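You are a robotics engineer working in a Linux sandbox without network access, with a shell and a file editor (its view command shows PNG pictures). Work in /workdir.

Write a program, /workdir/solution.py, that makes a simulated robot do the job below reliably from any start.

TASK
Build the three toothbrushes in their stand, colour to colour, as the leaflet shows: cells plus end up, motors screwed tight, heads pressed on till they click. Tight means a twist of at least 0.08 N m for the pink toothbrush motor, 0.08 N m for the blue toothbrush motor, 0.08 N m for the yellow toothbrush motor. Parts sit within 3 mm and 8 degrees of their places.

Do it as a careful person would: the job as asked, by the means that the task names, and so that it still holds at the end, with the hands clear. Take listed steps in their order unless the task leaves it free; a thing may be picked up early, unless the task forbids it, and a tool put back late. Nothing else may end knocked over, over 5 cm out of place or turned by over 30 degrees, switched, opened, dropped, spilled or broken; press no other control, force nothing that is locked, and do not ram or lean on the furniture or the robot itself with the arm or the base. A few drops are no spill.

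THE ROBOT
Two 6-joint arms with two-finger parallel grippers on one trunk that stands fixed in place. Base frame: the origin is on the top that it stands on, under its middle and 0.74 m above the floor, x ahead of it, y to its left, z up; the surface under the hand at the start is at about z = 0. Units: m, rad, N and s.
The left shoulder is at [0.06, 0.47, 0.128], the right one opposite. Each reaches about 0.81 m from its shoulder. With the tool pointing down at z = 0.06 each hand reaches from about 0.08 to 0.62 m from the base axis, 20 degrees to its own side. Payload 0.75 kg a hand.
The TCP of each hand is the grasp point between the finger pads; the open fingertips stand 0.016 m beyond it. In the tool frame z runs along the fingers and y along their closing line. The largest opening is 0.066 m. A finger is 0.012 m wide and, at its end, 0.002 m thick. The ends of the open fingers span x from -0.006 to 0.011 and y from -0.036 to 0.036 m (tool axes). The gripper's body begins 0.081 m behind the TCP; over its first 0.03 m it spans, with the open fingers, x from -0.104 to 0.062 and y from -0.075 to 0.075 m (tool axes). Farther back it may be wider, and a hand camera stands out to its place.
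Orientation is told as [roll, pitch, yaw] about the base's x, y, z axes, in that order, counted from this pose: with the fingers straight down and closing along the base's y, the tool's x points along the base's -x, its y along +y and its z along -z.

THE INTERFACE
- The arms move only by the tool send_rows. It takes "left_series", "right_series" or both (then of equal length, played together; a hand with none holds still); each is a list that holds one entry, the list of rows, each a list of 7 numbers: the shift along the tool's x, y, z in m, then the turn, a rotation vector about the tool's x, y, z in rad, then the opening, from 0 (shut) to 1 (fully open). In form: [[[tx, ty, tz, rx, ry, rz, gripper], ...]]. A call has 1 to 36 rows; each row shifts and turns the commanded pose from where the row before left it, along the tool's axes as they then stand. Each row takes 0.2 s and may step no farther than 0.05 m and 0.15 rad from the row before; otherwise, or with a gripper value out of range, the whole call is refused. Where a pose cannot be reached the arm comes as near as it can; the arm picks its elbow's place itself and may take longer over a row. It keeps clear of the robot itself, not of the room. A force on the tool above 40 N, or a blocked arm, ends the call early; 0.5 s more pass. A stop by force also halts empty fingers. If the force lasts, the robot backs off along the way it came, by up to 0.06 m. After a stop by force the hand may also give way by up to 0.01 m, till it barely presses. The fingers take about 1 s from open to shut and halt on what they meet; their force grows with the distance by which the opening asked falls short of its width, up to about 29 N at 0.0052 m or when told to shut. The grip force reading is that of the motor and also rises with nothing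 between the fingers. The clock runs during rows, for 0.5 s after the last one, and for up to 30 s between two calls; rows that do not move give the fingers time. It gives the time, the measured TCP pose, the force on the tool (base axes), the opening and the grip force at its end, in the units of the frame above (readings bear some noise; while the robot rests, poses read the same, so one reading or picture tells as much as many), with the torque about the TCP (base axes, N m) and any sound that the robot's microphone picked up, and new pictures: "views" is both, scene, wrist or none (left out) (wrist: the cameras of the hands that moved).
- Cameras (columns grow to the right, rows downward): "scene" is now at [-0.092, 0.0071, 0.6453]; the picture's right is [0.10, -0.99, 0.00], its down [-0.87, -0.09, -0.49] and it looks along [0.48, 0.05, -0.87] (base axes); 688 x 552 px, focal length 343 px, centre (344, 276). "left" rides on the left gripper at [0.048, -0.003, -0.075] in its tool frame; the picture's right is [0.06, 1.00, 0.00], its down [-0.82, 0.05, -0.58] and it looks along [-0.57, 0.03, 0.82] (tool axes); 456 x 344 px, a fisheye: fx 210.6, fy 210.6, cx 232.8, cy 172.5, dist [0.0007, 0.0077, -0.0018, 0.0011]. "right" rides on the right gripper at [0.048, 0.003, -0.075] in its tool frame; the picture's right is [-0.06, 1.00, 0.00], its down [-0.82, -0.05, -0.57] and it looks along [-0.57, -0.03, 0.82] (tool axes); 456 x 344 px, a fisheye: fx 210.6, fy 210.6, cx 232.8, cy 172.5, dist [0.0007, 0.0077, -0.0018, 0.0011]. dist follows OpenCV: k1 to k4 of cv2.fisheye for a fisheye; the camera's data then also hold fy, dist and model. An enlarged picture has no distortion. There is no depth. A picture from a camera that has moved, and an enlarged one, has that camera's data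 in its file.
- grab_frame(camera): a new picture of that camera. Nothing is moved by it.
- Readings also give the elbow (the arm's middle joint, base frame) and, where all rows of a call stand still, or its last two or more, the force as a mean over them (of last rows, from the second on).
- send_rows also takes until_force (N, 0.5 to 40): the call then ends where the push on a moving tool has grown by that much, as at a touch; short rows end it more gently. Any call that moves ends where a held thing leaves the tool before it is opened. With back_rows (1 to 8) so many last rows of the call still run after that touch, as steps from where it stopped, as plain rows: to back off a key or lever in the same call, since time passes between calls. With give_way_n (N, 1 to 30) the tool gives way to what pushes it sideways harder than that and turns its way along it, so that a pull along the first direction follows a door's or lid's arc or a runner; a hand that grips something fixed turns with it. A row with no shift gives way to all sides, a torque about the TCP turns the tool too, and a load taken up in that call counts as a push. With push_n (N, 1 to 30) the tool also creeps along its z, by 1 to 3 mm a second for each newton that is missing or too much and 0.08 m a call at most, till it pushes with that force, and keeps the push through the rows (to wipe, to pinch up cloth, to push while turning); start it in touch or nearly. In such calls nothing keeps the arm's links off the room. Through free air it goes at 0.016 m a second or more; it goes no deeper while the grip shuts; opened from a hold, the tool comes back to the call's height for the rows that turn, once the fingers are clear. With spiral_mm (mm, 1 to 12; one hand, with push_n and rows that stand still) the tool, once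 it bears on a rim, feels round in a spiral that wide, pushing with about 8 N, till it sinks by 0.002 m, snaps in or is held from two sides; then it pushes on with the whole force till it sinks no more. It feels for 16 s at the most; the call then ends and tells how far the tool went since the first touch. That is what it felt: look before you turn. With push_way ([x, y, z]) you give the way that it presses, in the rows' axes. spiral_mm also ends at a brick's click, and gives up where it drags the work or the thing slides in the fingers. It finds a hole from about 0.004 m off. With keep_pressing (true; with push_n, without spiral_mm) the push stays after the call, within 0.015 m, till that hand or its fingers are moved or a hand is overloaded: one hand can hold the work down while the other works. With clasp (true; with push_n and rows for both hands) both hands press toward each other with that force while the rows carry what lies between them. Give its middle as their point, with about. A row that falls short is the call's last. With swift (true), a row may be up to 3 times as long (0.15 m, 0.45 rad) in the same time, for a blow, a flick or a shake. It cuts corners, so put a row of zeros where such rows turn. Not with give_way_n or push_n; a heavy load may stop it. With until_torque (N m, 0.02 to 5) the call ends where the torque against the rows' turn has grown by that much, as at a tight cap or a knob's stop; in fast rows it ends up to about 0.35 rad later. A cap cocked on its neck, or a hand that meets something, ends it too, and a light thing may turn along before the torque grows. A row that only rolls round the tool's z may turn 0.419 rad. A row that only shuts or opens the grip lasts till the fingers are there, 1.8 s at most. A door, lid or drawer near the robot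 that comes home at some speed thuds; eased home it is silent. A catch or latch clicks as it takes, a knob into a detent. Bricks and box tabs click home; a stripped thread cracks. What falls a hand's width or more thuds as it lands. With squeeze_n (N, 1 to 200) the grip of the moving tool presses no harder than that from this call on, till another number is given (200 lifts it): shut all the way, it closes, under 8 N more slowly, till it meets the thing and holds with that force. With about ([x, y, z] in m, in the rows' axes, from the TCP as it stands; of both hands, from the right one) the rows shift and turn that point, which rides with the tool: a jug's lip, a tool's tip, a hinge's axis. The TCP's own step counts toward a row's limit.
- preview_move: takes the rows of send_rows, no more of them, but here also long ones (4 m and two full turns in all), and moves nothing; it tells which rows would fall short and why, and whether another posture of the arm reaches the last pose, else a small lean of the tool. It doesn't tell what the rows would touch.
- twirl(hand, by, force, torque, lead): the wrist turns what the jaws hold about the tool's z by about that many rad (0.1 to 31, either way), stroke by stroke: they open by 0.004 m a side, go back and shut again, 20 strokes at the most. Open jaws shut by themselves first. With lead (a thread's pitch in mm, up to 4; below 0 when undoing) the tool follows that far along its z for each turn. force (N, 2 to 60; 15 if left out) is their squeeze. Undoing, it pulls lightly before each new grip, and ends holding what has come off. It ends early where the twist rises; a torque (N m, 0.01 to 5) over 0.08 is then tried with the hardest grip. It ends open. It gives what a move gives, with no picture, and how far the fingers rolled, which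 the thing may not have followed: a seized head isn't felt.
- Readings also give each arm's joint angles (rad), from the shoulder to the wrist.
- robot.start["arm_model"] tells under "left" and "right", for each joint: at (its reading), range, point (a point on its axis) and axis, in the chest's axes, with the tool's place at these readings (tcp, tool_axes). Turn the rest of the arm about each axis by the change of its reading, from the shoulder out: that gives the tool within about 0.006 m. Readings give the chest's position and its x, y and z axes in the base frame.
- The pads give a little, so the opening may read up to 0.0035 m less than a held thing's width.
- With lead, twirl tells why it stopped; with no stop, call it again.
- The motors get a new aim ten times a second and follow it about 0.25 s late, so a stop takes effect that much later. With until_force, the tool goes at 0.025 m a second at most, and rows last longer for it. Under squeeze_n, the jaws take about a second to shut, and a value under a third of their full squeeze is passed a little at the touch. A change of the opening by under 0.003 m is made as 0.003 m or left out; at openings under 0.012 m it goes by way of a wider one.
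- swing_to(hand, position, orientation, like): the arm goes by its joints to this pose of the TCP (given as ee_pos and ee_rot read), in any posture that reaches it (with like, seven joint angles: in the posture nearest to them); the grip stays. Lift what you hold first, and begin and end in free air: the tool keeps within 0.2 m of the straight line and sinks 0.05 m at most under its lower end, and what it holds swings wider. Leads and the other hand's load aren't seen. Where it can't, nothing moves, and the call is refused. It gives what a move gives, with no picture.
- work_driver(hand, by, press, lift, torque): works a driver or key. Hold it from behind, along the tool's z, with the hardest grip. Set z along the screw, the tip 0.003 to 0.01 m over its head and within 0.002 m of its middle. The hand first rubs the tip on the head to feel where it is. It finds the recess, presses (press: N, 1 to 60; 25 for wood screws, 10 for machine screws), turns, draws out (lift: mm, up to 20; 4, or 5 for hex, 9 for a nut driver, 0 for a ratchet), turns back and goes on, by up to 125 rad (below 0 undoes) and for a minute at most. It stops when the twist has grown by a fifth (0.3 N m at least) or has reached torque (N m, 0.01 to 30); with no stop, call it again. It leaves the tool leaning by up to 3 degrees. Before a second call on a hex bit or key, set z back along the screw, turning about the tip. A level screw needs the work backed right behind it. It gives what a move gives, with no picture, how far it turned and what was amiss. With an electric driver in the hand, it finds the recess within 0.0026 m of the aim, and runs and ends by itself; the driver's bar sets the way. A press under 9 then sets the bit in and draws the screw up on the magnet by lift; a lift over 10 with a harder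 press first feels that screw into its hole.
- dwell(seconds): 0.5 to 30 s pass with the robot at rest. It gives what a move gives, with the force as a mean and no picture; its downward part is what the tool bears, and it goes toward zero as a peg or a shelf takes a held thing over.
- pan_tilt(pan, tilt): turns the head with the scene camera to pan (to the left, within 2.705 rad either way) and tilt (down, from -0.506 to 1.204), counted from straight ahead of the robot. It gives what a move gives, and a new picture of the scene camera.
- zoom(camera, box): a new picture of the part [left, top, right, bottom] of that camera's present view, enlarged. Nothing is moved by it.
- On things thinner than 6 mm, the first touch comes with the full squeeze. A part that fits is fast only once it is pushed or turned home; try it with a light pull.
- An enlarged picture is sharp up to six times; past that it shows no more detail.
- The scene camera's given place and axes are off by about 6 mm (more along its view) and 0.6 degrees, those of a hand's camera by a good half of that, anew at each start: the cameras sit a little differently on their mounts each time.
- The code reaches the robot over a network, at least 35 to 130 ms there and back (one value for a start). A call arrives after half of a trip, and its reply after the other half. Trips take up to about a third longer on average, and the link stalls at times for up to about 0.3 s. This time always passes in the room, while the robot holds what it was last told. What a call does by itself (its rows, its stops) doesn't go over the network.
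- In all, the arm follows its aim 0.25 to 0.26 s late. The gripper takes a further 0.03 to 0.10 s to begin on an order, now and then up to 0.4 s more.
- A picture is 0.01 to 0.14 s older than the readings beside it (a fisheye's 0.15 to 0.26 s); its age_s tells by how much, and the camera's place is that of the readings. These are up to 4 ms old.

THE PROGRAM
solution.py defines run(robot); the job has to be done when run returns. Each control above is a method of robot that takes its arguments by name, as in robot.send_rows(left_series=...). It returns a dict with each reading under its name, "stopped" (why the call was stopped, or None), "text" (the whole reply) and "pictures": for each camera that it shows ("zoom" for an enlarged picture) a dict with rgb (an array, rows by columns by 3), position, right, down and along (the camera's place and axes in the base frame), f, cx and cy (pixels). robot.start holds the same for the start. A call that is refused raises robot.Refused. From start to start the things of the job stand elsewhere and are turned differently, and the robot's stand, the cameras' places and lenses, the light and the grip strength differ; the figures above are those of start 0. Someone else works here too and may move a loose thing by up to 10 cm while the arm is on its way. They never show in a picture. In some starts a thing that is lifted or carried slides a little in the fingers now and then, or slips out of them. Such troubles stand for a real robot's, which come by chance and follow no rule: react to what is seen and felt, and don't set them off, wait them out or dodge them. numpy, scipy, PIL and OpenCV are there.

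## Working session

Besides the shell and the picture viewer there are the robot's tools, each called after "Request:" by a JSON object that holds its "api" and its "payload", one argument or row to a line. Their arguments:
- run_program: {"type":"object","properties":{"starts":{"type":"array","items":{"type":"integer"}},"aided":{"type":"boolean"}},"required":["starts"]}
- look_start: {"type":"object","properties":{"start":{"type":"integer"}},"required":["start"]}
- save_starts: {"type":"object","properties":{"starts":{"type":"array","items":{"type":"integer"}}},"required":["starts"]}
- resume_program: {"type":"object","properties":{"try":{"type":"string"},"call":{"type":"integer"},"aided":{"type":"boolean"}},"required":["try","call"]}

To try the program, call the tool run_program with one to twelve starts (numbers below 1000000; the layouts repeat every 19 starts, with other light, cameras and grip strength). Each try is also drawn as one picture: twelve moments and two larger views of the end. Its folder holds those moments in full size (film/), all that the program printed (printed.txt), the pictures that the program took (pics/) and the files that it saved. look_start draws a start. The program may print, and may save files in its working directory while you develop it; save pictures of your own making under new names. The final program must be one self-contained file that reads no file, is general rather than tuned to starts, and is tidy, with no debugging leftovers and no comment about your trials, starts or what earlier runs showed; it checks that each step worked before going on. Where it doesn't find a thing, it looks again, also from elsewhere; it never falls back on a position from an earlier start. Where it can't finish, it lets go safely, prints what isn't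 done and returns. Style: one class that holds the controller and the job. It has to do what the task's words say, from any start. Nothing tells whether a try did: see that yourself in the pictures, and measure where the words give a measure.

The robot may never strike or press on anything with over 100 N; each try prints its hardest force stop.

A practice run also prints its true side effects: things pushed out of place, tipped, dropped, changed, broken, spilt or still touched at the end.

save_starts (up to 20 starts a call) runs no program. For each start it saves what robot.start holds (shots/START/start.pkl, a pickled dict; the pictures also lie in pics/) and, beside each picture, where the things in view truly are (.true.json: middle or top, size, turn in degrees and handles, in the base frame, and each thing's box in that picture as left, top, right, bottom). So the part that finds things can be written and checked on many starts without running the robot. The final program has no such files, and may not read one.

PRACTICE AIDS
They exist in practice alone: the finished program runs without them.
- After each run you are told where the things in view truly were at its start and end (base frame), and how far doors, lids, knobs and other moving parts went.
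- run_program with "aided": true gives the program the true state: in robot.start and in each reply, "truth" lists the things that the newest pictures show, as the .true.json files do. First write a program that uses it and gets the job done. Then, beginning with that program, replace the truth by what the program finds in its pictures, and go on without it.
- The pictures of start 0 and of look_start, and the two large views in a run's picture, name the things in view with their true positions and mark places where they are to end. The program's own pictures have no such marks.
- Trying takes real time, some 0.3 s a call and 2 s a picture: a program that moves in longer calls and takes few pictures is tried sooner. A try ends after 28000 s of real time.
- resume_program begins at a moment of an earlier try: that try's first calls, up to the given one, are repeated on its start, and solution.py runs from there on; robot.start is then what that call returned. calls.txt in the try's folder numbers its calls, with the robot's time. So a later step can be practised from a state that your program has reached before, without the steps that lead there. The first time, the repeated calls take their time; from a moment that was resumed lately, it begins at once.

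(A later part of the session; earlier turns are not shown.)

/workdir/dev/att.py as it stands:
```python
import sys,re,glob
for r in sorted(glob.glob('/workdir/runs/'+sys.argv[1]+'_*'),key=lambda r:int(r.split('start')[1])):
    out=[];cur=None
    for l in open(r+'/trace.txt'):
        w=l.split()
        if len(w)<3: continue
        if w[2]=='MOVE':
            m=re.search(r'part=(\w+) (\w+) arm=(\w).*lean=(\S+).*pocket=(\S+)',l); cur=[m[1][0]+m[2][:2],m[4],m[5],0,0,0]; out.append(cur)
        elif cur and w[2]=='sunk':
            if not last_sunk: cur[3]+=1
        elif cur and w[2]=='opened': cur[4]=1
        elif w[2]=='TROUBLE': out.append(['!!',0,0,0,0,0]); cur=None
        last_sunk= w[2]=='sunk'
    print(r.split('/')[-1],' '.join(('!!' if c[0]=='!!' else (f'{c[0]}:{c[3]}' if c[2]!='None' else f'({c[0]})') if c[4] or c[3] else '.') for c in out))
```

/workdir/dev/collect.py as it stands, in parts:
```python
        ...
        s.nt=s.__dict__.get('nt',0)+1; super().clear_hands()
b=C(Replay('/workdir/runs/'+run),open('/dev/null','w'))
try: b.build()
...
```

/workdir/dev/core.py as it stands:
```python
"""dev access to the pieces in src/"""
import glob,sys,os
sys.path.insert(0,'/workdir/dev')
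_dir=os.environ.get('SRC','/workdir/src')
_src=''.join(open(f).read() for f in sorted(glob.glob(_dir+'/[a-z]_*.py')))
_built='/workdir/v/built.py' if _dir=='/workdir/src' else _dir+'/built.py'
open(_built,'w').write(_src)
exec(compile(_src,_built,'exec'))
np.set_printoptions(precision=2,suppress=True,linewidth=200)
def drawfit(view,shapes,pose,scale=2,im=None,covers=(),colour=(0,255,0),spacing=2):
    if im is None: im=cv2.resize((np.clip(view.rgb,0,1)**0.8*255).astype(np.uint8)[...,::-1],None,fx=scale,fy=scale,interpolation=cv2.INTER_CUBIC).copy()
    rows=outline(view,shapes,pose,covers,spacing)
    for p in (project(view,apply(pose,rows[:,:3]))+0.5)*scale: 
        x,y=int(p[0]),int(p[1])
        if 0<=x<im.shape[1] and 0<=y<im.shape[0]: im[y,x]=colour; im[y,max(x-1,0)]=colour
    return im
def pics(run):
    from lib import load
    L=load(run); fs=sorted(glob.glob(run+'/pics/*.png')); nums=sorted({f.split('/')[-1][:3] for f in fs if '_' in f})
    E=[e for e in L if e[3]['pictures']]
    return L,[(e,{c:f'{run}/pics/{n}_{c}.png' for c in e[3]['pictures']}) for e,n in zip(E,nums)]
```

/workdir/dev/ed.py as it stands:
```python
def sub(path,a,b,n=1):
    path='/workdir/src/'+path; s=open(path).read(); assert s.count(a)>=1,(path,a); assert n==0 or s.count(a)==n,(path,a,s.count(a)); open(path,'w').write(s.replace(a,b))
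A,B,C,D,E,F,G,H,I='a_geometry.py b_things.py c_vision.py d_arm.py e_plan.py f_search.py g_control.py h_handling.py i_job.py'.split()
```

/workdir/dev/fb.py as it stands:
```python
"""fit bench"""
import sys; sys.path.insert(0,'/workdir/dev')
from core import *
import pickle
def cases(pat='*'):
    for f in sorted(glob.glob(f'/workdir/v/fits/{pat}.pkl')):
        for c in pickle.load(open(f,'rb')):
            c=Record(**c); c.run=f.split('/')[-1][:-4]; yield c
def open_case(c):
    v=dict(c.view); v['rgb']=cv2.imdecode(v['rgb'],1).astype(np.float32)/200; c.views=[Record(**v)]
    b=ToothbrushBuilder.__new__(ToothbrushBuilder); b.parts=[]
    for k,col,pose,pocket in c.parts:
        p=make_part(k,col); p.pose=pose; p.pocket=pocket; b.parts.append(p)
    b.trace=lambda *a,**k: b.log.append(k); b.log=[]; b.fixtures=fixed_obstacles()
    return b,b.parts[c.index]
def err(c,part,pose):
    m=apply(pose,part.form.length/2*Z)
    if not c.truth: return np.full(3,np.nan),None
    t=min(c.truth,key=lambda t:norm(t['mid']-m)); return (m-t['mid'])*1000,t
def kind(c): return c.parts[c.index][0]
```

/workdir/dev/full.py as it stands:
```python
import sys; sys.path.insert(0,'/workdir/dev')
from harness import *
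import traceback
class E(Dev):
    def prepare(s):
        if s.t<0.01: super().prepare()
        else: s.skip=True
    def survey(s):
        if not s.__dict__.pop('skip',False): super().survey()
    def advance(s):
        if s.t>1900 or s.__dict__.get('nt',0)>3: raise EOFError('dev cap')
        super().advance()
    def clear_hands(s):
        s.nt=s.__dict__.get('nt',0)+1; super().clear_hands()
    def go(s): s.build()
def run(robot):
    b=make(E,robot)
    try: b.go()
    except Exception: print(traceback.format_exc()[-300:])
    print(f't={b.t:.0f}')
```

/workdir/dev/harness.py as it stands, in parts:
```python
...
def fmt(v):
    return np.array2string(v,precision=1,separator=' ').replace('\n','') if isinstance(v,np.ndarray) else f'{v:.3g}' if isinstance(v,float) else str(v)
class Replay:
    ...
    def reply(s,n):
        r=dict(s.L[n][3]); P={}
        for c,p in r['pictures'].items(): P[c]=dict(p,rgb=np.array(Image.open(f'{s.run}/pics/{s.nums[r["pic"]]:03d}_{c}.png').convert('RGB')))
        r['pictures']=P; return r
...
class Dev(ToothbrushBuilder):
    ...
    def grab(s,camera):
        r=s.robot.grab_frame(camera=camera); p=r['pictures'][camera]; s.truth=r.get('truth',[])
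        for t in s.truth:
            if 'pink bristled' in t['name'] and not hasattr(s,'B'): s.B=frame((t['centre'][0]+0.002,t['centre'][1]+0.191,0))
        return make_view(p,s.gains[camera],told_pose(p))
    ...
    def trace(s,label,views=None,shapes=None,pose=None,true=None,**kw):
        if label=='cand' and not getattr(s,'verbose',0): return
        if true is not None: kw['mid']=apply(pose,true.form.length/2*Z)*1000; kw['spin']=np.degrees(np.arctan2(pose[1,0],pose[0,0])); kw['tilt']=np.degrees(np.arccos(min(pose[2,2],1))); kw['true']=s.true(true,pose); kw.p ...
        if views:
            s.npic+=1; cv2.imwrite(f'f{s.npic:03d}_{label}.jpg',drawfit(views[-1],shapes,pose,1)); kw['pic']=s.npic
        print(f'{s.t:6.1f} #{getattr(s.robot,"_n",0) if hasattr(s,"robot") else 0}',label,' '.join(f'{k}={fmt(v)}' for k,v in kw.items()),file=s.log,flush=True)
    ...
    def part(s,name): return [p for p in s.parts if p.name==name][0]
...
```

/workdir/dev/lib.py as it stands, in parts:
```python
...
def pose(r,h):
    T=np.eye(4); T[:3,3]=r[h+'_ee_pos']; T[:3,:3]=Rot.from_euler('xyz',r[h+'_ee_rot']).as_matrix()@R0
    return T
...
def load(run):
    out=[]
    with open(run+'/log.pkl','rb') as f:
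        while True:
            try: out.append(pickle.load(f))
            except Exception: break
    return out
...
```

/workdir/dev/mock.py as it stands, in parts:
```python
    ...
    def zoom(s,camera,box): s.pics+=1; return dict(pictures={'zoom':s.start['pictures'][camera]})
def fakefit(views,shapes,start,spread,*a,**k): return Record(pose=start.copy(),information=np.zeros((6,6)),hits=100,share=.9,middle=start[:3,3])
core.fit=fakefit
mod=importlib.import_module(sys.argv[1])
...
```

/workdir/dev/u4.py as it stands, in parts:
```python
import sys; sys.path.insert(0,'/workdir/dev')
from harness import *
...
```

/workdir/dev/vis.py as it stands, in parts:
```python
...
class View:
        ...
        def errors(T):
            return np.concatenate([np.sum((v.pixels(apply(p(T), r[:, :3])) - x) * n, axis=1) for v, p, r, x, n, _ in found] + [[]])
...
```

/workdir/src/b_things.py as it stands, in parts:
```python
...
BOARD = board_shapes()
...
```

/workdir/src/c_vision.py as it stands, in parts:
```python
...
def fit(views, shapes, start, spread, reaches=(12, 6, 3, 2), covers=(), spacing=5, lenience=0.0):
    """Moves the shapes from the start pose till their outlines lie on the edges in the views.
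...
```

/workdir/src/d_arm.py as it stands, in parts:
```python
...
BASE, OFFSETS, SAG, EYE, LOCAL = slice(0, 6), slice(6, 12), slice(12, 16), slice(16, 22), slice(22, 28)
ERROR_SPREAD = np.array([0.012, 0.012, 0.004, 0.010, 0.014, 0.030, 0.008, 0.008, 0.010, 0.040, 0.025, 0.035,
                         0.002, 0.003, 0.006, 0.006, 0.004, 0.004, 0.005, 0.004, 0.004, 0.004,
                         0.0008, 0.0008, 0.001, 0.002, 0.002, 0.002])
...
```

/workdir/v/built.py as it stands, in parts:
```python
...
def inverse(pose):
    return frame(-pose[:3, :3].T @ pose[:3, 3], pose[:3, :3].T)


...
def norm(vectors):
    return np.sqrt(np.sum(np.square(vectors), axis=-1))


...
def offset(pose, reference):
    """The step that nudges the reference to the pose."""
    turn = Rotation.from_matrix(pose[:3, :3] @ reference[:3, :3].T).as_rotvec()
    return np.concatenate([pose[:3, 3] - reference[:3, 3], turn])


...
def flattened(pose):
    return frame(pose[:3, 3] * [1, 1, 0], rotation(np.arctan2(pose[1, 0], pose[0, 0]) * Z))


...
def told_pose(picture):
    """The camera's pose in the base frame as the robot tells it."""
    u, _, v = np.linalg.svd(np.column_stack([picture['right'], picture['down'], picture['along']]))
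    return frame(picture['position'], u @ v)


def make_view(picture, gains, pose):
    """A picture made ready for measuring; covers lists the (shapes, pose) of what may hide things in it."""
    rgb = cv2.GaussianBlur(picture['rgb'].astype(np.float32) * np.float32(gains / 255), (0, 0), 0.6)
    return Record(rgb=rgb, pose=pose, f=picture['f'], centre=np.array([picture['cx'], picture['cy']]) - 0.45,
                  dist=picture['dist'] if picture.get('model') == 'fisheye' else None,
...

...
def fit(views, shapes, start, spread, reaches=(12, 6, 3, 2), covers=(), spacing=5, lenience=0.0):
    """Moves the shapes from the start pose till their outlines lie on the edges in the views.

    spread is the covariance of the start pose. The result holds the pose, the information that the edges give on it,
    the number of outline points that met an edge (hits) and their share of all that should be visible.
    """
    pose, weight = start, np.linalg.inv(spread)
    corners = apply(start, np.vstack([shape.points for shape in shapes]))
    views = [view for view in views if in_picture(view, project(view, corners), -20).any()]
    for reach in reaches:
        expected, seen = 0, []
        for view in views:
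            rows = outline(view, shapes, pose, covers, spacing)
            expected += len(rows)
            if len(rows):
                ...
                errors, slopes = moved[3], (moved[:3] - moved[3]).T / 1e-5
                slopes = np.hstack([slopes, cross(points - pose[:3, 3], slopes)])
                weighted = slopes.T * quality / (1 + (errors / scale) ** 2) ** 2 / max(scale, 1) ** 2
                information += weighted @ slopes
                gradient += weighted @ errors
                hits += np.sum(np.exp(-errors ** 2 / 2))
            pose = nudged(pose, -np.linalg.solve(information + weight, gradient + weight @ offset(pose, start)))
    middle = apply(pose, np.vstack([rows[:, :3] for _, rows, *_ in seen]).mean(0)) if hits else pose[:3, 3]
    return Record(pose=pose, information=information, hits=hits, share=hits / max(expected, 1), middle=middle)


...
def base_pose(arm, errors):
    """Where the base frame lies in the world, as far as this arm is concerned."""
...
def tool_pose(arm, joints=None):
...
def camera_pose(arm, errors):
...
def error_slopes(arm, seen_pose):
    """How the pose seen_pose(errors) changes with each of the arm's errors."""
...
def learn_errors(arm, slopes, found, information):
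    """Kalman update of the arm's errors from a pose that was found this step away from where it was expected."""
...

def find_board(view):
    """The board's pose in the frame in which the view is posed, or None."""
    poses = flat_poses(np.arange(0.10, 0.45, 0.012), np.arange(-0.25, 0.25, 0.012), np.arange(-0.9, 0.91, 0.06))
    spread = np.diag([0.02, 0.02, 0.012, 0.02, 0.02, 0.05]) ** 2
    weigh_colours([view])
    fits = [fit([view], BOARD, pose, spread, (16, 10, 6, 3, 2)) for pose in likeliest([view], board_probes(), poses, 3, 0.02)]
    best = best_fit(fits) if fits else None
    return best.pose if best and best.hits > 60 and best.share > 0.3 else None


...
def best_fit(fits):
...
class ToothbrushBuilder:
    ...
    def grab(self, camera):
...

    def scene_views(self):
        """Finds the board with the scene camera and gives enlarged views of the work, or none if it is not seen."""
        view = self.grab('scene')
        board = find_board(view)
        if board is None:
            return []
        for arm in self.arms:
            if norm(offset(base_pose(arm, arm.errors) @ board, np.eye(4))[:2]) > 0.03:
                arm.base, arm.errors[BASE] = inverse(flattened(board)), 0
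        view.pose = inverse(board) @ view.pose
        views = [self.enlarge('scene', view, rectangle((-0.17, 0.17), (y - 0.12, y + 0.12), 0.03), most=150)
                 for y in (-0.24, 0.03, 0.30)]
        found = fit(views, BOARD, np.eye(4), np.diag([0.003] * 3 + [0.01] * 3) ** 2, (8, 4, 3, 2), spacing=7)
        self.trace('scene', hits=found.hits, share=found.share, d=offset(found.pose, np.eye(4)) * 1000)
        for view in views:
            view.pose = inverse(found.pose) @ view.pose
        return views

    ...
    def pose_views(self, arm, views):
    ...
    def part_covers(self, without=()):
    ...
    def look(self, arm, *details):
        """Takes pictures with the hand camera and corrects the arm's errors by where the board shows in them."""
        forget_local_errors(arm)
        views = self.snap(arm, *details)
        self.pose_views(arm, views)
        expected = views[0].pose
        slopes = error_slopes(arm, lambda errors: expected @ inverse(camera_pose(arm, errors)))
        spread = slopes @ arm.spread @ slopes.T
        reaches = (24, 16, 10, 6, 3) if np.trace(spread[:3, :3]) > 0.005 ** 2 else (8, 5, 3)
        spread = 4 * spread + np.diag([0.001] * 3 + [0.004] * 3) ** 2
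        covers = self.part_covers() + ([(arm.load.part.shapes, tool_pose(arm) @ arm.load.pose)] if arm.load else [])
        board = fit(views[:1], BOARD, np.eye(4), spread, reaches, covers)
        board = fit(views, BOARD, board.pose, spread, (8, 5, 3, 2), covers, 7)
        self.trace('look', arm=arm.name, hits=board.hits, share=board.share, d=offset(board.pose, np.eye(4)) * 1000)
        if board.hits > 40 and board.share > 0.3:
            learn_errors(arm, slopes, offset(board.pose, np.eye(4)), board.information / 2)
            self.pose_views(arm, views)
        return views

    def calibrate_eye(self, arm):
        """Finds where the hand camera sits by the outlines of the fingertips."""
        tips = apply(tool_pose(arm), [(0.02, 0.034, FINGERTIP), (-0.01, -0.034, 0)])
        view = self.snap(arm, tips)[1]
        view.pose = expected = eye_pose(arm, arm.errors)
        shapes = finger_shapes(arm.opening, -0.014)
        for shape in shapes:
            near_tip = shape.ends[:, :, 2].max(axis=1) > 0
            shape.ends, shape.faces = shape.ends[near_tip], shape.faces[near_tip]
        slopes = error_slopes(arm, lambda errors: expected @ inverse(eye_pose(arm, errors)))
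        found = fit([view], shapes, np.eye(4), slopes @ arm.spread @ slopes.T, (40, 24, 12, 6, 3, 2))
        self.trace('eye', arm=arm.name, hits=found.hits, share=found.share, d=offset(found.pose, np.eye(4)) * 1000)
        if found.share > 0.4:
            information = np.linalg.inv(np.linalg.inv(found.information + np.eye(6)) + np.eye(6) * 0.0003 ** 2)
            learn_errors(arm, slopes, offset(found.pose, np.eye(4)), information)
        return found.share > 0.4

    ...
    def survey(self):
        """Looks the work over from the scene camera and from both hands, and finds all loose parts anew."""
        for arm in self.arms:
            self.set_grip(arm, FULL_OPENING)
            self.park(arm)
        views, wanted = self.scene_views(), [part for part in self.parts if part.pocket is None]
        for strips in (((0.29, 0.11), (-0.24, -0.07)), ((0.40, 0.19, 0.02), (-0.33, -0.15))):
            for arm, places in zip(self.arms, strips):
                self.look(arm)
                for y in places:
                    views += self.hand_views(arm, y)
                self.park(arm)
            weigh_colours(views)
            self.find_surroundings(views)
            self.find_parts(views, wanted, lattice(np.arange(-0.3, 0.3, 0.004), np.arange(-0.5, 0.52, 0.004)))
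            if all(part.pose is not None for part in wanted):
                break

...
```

```bash
cd /workdir && cat > dev/lk.py <<'EOF'
import glob,re,numpy as np,sys
from collections import defaultdict
R=defaultdict(list)
for f in glob.glob('/workdir/runs/'+sys.argv[1]+'_*/trace.txt'):
    L=open(f).read().split('\n')
    for a,b in zip(L,L[1:]):
        if ' look ' in a and len(b.split())>2:
            m=re.search(r'hits=(\S+) share=(\S+) d=\[(.*)\]',a); d=np.array(m[3].split(),float); r=[float(m[1]),float(m[2]),np.linalg.norm(d[:3])]
            R[b.split()[2]].append(r)
            if r[0]<=40 or r[1]<=.3 : print(f.split('/')[-2],a[:110],'|',b[12:50])
for k,a in R.items():
    a=np.array(a); print(k,len(a),'hits',np.percentile(a[:,0],[0,2,10,50]).round(),'share',np.percentile(a[:,1],[0,2,10,50]).round(2),'d',np.percentile(a[:,2],[50,90,98,100]).round(1))
EOF
python3 dev/lk.py 027 | tail -30
cat > dev/u5.py <<'EOF'
import sys; sys.path.insert(0,'/workdir/dev')
from harness import *
for run in sorted(glob.glob('/workdir/runs/027_*')):
    R=Replay(run); b=Dev(R,open('/dev/null','w')); G=[e for e in R.L.values() if e[1]=='grab_frame'][2:12]; out=[]; seen=set()
    for e in G:
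        c=e[2]['camera']
        if c in seen: continue
        seen.add(c); p=R.reply(e[0])['pictures'][c]; v=make_view(p,b.gains[c],told_pose(p)); T=find_board(v)
        out.append((c,None if T is None else fmt(offset(T,np.eye(4))*1000)))
    print(run[-7:],out)
EOF
OMP_NUM_THREADS=1 python3 dev/u5.py
```

```text
027_start5 1192.5 #1130 look arm=left hits=30.4 share=0.552 d=[ 0.3 -0.5 -0.1  0.5 -1.1  0.3] |  load part=pink motor hits=75.9 share=
027_start5 1202.9 #1137 look arm=left hits=14.9 share=0.826 d=[ 0.7  0.1  0.1 -0.1 -0.6  1.1] |  load part=pink motor hits=102 share=0
027_start5 1211.5 #1147 look arm=left hits=16.6 share=0.755 d=[ 0.2  0.1  0.   0.2 -0.5 -0.3] |  refit part=pink motor hits=132 share=
027_start5 1218.5 #1155 look arm=left hits=38.9 share=0.734 d=[ 1.   1.8 -0.6  1.4  0.2 -0.9] |  travelled arm=left lack=-12 n=0 d=[ 0
027_start5 1227.3 #1165 look arm=right hits=40 share=0.741 d=[ 1.6 -2.7  0.2 -2.9  0.5 -0.9] |  travelled arm=right lack=-12 n=0 d=[-
027_start2   10.5 #15 look arm=left hits=30.9 share=0.551 d=[ 28.7  12.7 -13.4  27.1 -24.6  19.1] | ravelled arm=left lack=-12 n=0 d=[ 1.8
027_start2   19.9 #25 look arm=right hits=35.8 share=0.587 d=[ 18.4 -22.2  -6.5 -27.9 -24.6  17.4] | ravelled arm=right lack=-12 n=0 d=[ 2.
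027_start2   69.1 #53 look arm=right hits=0 share=0 d=[0. 0. 0. 0. 0. 0.] | oad part=blue motor hits=136 share=0.7
027_start2   76.7 #62 look arm=right hits=11.6 share=0.724 d=[-0.  -0.7 -0.2  0.3  1.3 -4.5] | efit part=blue motor hits=161 share=0.
027_start2  307.4 #253 look arm=right hits=37.9 share=0.789 d=[-0.8 -1.3 -1.4  1.5  3.3 -2.8] | refit part=blue motor hits=172 share=0
027_start2  775.3 #423 look arm=right hits=0 share=0 d=[0. 0. 0. 0. 0. 0.] | load part=pink motor hits=153 share=0.
027_start2  781.5 #430 look arm=right hits=3.33 share=0.476 d=[-0.1  0.8  0.2  1.5 -0.5  0.6] | refit part=pink motor hits=146 share=0
027_start2  787.8 #434 look arm=right hits=34.4 share=0.82 d=[-1.7 -0.4 -1.7  1.9  2.4 -3.4] | refit part=pink motor hits=163 share=0
027_start2 1145.0 #626 look arm=right hits=33.8 share=0.769 d=[-0.5  0.1 -1.2 -1.   1.5 -1.4] | refit part=pink head hits=124 share=0.
027_start17   10.8 #15 look arm=left hits=31.2 share=0.71 d=[-21.4  15.3  14.2 -18.4  44.1 -38.3] | ravelled arm=left lack=-12 n=0 d=[ 0.8
027_start17   69.7 #54 look arm=right hits=36.9 share=0.48 d=[ 1.9  1.1  0.8  2.3 -5.   0.5] | oad part=blue motor hits=124 share=0.7
027_start17  124.5 #102 look arm=left hits=32.3 share=0.633 d=[ 0.4 -0.1  0.7 -2.4  2.9  1.5] | refit part=blue handle hits=208 share=
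027_start17  302.3 #248 look arm=right hits=15.6 share=0.46 d=[ 2.2  0.8  3.3  6.  -7.6 -3.3] | refit part=blue motor hits=136 share=0
027_start17  533.1 #327 look arm=right hits=24.4 share=0.316 d=[ 0.9  0.1  0.3 -4.3 -2.  -5.2] | load part=yellow motor hits=123 share=
027_start17  739.7 #382 look arm=right hits=34.9 share=0.684 d=[-1.3  0.  -0.6 -0.5  2.1  1. ] | refit part=pink motor hits=136 share=0
027_start17  753.4 #392 look arm=right hits=9.74 share=0.406 d=[ 0.2 -0.5  0.3 -1.5 -1.5 -0.2] | load part=pink motor hits=123 share=0.
027_start17  760.3 #400 look arm=right hits=17 share=0.424 d=[-0.  -0.3  0.2 -0.2 -2.9 -0.4] | refit part=pink motor hits=160 share=0
027_start17  769.7 #404 look arm=right hits=29.5 share=0.777 d=[ 0.8  0.3 -0.5  0.5 -0.9 -1. ] | refit part=pink motor hits=163 share=0
027_start17 1035.2 #498 look arm=right hits=30.7 share=0.653 d=[ 0.   0.3 -0.2  1.4  1.5  0.4] | refit part=pink ring hits=117 share=0.
027_start17 1138.2 #596 look arm=left hits=39.4 share=0.773 d=[ 1.4  1.   0.3 -0.1  0.9  1.1] | travelled arm=left lack=-12 n=0 d=[-1.
027_start17 1168.7 #627 look arm=left hits=39.8 share=0.781 d=[ 1.9  1.2  0.4 -0.   0.9  0.7] | travelled arm=left lack=-12 n=0 d=[-0.
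travelled 312 hits [ 20.  28.  37. 181.] share [0.51 0.55 0.62 0.71] d [ 2.  16.8 31.7 46.2]
refit 396 hits [  0.  14.  26. 105.] share [0.   0.42 0.55 0.67] d [0.7 1.8 3.8 4.7]
load 250 hits [ 0.  0.  9. 94.] share [0.   0.   0.28 0.66] d [0.7 1.5 2.2 4.4]
stack 48 hits [110. 111. 119. 137.] share [0.54 0.55 0.58 0.67] d [0.5 1.  1.3 1.3]
_start0 [('scene', '[227.1  17.7  -0.5   2.2 -14.6   1.8]'), ('left', '[242.9  36.3 -11.2  26.1   3.2  19.6]'), ('right', '[247.2   8.1  -1.5  -0.3  -2.8 -12.8]')]
_start1 [('scene', '[194.   65.9   9.1   2.  -19.7   3.4]'), ('left', '[186.3  66.   -7.5  -7.    1.1 -25.8]'), ('right', None)]
start11 [('scene', '[187.8 -29.8  -5.6  -0.5  -7.4  -0.2]'), ('left', None), ('right', None)]
start12 [('scene', '[192.3 -34.1   6.4  -5.8 -13.5   5.5]'), ('left', None), ('right', None)]
start13 [('scene', '[233.4  24.3  -5.7   0.2 -10.7  -1.6]'), ('left', None), ('right', None)]
start15 [('scene', '[281.9  66.4  -0.2   0.4  -9.   -0.5]'), ('left', '[288.2  93.2  -9.8   6.9  -5.2   2.2]'), ('right', None)]
start17 [('scene', '[176.5 -33.8   6.8  -9.7 -12.    4.4]'), ('left', None), ('right', '[157.1 -67.    0.  -11.6   6.3  66.7]')]
start18 [('scene', '[175.7 -38.   -3.   -1.2   3.2  -1.2]'), ('left', None), ('right', None)]
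_start2 [('scene', '[169.5 -23.3  -8.4   9.4  -7.7  -5.6]'), ('left', None), ('right', None)]
_start4 [('scene', '[180.2 -41.6  -3.3  -2.  -14.6   0.3]'), ('left', None), ('right', None)]
_start5 [('scene', '[185.  -26.1   5.2   2.3 -12.2   1.3]'), ('left', None), ('right', None)]
_start6 [('scene', '[174.2 -30.1 -10.3   3.8  -6.4  -8. ]'), ('left', None), ('right', None)]
```

```bash
cd /workdir && export OMP_NUM_THREADS=1 && python3 - <<'EOF'
import sys; sys.path.insert(0,'dev')
from ed import *
sub(C,'share=hits / max(expected, 1), middle=middle)','expected=expected, share=hits / max(expected, 1), middle=middle)')
sub(C,'''    spread is the covariance of the start pose. The result holds the pose, the information that the edges give on it,
    the number of outline points that met an edge (hits) and their share of all that should be visible.
''','''    spread is the covariance of the start pose. The result holds the pose, the information that the edges give on it,
    the number of outline points that should be visible (expected), how many of them met an edge (hits), their share
    and their middle.
''')
sub(F,'''def find_board(view):''','''def shows_board(found):
    return found.share > 0.3 and found.hits * found.share > 13


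def find_board(view):''')
sub(F,'''    spread = np.diag([0.02, 0.02, 0.012, 0.02, 0.02, 0.05]) ** 2
''','''    spread = np.diag([0.02, 0.02, 0.012, 0.03, 0.03, 0.05]) ** 2
''')
sub(F,'''    best = best_fit(fits) if fits else None
    return best.pose if best and best.hits > 60 and best.share > 0.3 else None
''','''    return best_fit(fits).pose if fits and shows_board(best_fit(fits)) else None
''')
s=open('src/'+G).read()
def cut(a,b): return s[s.index(a):s.index(b)]
sub(G,cut('    def scene_views','        view.pose = inverse(board) @ view.pose'),'''    def locate_board(self):
        """Finds the board with the scene camera or, failing that, with a hand's; gives the scene camera's views of the work."""
        for camera in ('scene', 'left', 'right'):
            view = self.grab(camera)
            board = find_board(view)
            if board is not None:
                break
        else:
            raise RuntimeError('the board is not found')
        for arm in self.arms:
            if norm(offset(base_pose(arm, arm.errors) @ board, np.eye(4))[:2]) > 0.03:
                arm.base, arm.errors[BASE] = inverse(flattened(board)), 0
                arm.spread[BASE, BASE] += np.diag(ERROR_SPREAD[BASE] ** 2) * (arm.sighted is not None)
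        if camera != 'scene':
            return []
''')
sub(G,'self.scene_views()','self.locate_board()')
sub(G,cut('        expected = views[0].pose','    def calibrate_eye'),'''        expected = views[0].pose
        slopes = error_slopes(arm, lambda errors: expected @ inverse(camera_pose(arm, errors)))
        covers = self.part_covers() + ([(arm.load.part.shapes, tool_pose(arm) @ arm.load.pose)] if arm.load else [])
        for _ in range(2):
            spread = slopes @ arm.spread @ slopes.T
            reaches = (24, 16, 10, 6, 3) if np.trace(spread[:3, :3]) > 0.005 ** 2 else (8, 5, 3)
            spread = 4 * spread + np.diag([0.001] * 3 + [0.004] * 3) ** 2
            board = fit(views[:1], BOARD, np.eye(4), spread, reaches, covers)
            board = fit(views, BOARD, board.pose, spread, (8, 5, 3, 2), covers, 7)
            self.trace('look', arm=arm.name, hits=board.hits, share=board.share, d=offset(board.pose, np.eye(4)) * 1000, n=board.expected)
            if shows_board(board):
                learn_errors(arm, slopes, offset(board.pose, np.eye(4)), board.information / 2)
                self.pose_views(arm, views)
            if board.expected < 120 or board.share > 0.2:
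                return views
            arm.spread[BASE, BASE] += np.diag(ERROR_SPREAD[BASE] ** 2)
        raise RuntimeError('the board is not where it was')

''')
EOF
sed -i 's/share=.9,middle/share=.9,expected=110,middle/; s/^core.fit=fakefit/core.fit=fakefit; core.stem_saturations=lambda *a:[]/' dev/mock.py; python3 dev/u5.py; (python3 dev/mock.py full 1  > v/qa.log 2>&1 & python3 dev/mock.py full 6 17 > v/qb.log 2>&1; wait); cat v/qa.log v/qb.log | cut -c1-250
```

```text
_start0 [('scene', '[227.2  17.7  -0.5   2.  -16.9   1.6]'), ('left', '[243.   36.4 -11.4  29.3   0.8  19.8]'), ('right', '[248.2   7.1  -7.3 -26.4 -12.7 -16.3]')]
_start1 [('scene', '[194.2  65.9   9.1   0.9 -26.8   2.6]'), ('left', '[186.3  66.   -7.4  -7.6   0.9 -26. ]'), ('right', None)]
start11 [('scene', '[187.9 -29.8  -5.7  -1.   -7.9  -0.1]'), ('left', '[192.5 -40.8   6.4 -21.4  -1.   -4.3]'), ('right', '[172.1 -22.2  23.3  31.1  15.7  19. ]')]
start12 [('scene', '[192.5 -34.1   6.4  -6.3 -17.5   5.2]'), ('left', None), ('right', '[169.2 -36.4   9.9   5.7  -3.8  44. ]')]
start13 [('scene', '[233.5  24.3  -5.8   0.4 -13.2  -1.5]'), ('left', '[247.8  17.2   4.   -3.7   8.9  99.5]'), ('right', None)]
start15 [('scene', '[282.   66.4  -0.3   0.5 -10.3  -0.4]'), ('left', '[289.1  94.8 -15.1  59.4 -21.3   3.5]'), ('right', None)]
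start17 [('scene', '[176.6 -33.8   6.7  -8.8 -14.1   5.3]'), ('left', '[153.6 -16.2  12.2   3.9  20.5 -43.4]'), ('right', '[157.4 -68.3  -5.5 -49.6  -0.9  66.2]')]
start18 [('scene', '[175.3 -37.5  -2.5  -0.5   3.9  -0.6]'), ('left', None), ('right', '[175.6 -31.3  19.1   4.6   2.7  -0.9]')]
_start2 [('scene', '[169.5 -23.3  -8.4   9.3  -7.8  -5.9]'), ('left', None), ('right', '[186.3 -46.7  -6.3 -13.8  -7.9  13.6]')]
_start4 [('scene', '[180.3 -41.6  -3.3  -2.2 -16.3   0.2]'), ('left', '[164.4 -19.   -2.    2.8   3.6 -43. ]'), ('right', '[177.8 -45.9  -3.6 -31.1  -2.7  39.7]')]
_start5 [('scene', '[185.  -26.2   5.2   1.6 -15.2   1. ]'), ('left', '[193.6 -29.3   4.4   1.9  10.2  37.6]'), ('right', '[203.1 -57.1  -4.3   4.5  -2.4 -17.7]')]
_start6 [('scene', '[174.2 -30.1 -10.3   5.1  -7.3  -7.3]'), ('left', '[202.3 -27.2   5.8   1.2   3.3  51.9]'), ('right', '[196.  -49.8  -2.9  -3.4  -3.1 -15.2]')]
All three toothbrushes are built.
1 t=1016 calls=383 pics=136 cpu=132 done=15 moves=19 worst=[4.65 6.8  7.24 7.67]
All three toothbrushes are built.
6 t=988 calls=374 pics=136 cpu=58 done=15 moves=17 worst=[1.82 3.71 5.72 6.26]
All three toothbrushes are built.
17 t=981 calls=375 pics=136 cpu=64 done=15 moves=17 worst=[1.88 3.45 4.17 4.22]
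```

```bash
cd /workdir && cp dev/full.py solution.py && cp -r src v/src_029
```

```text
(no output)
```

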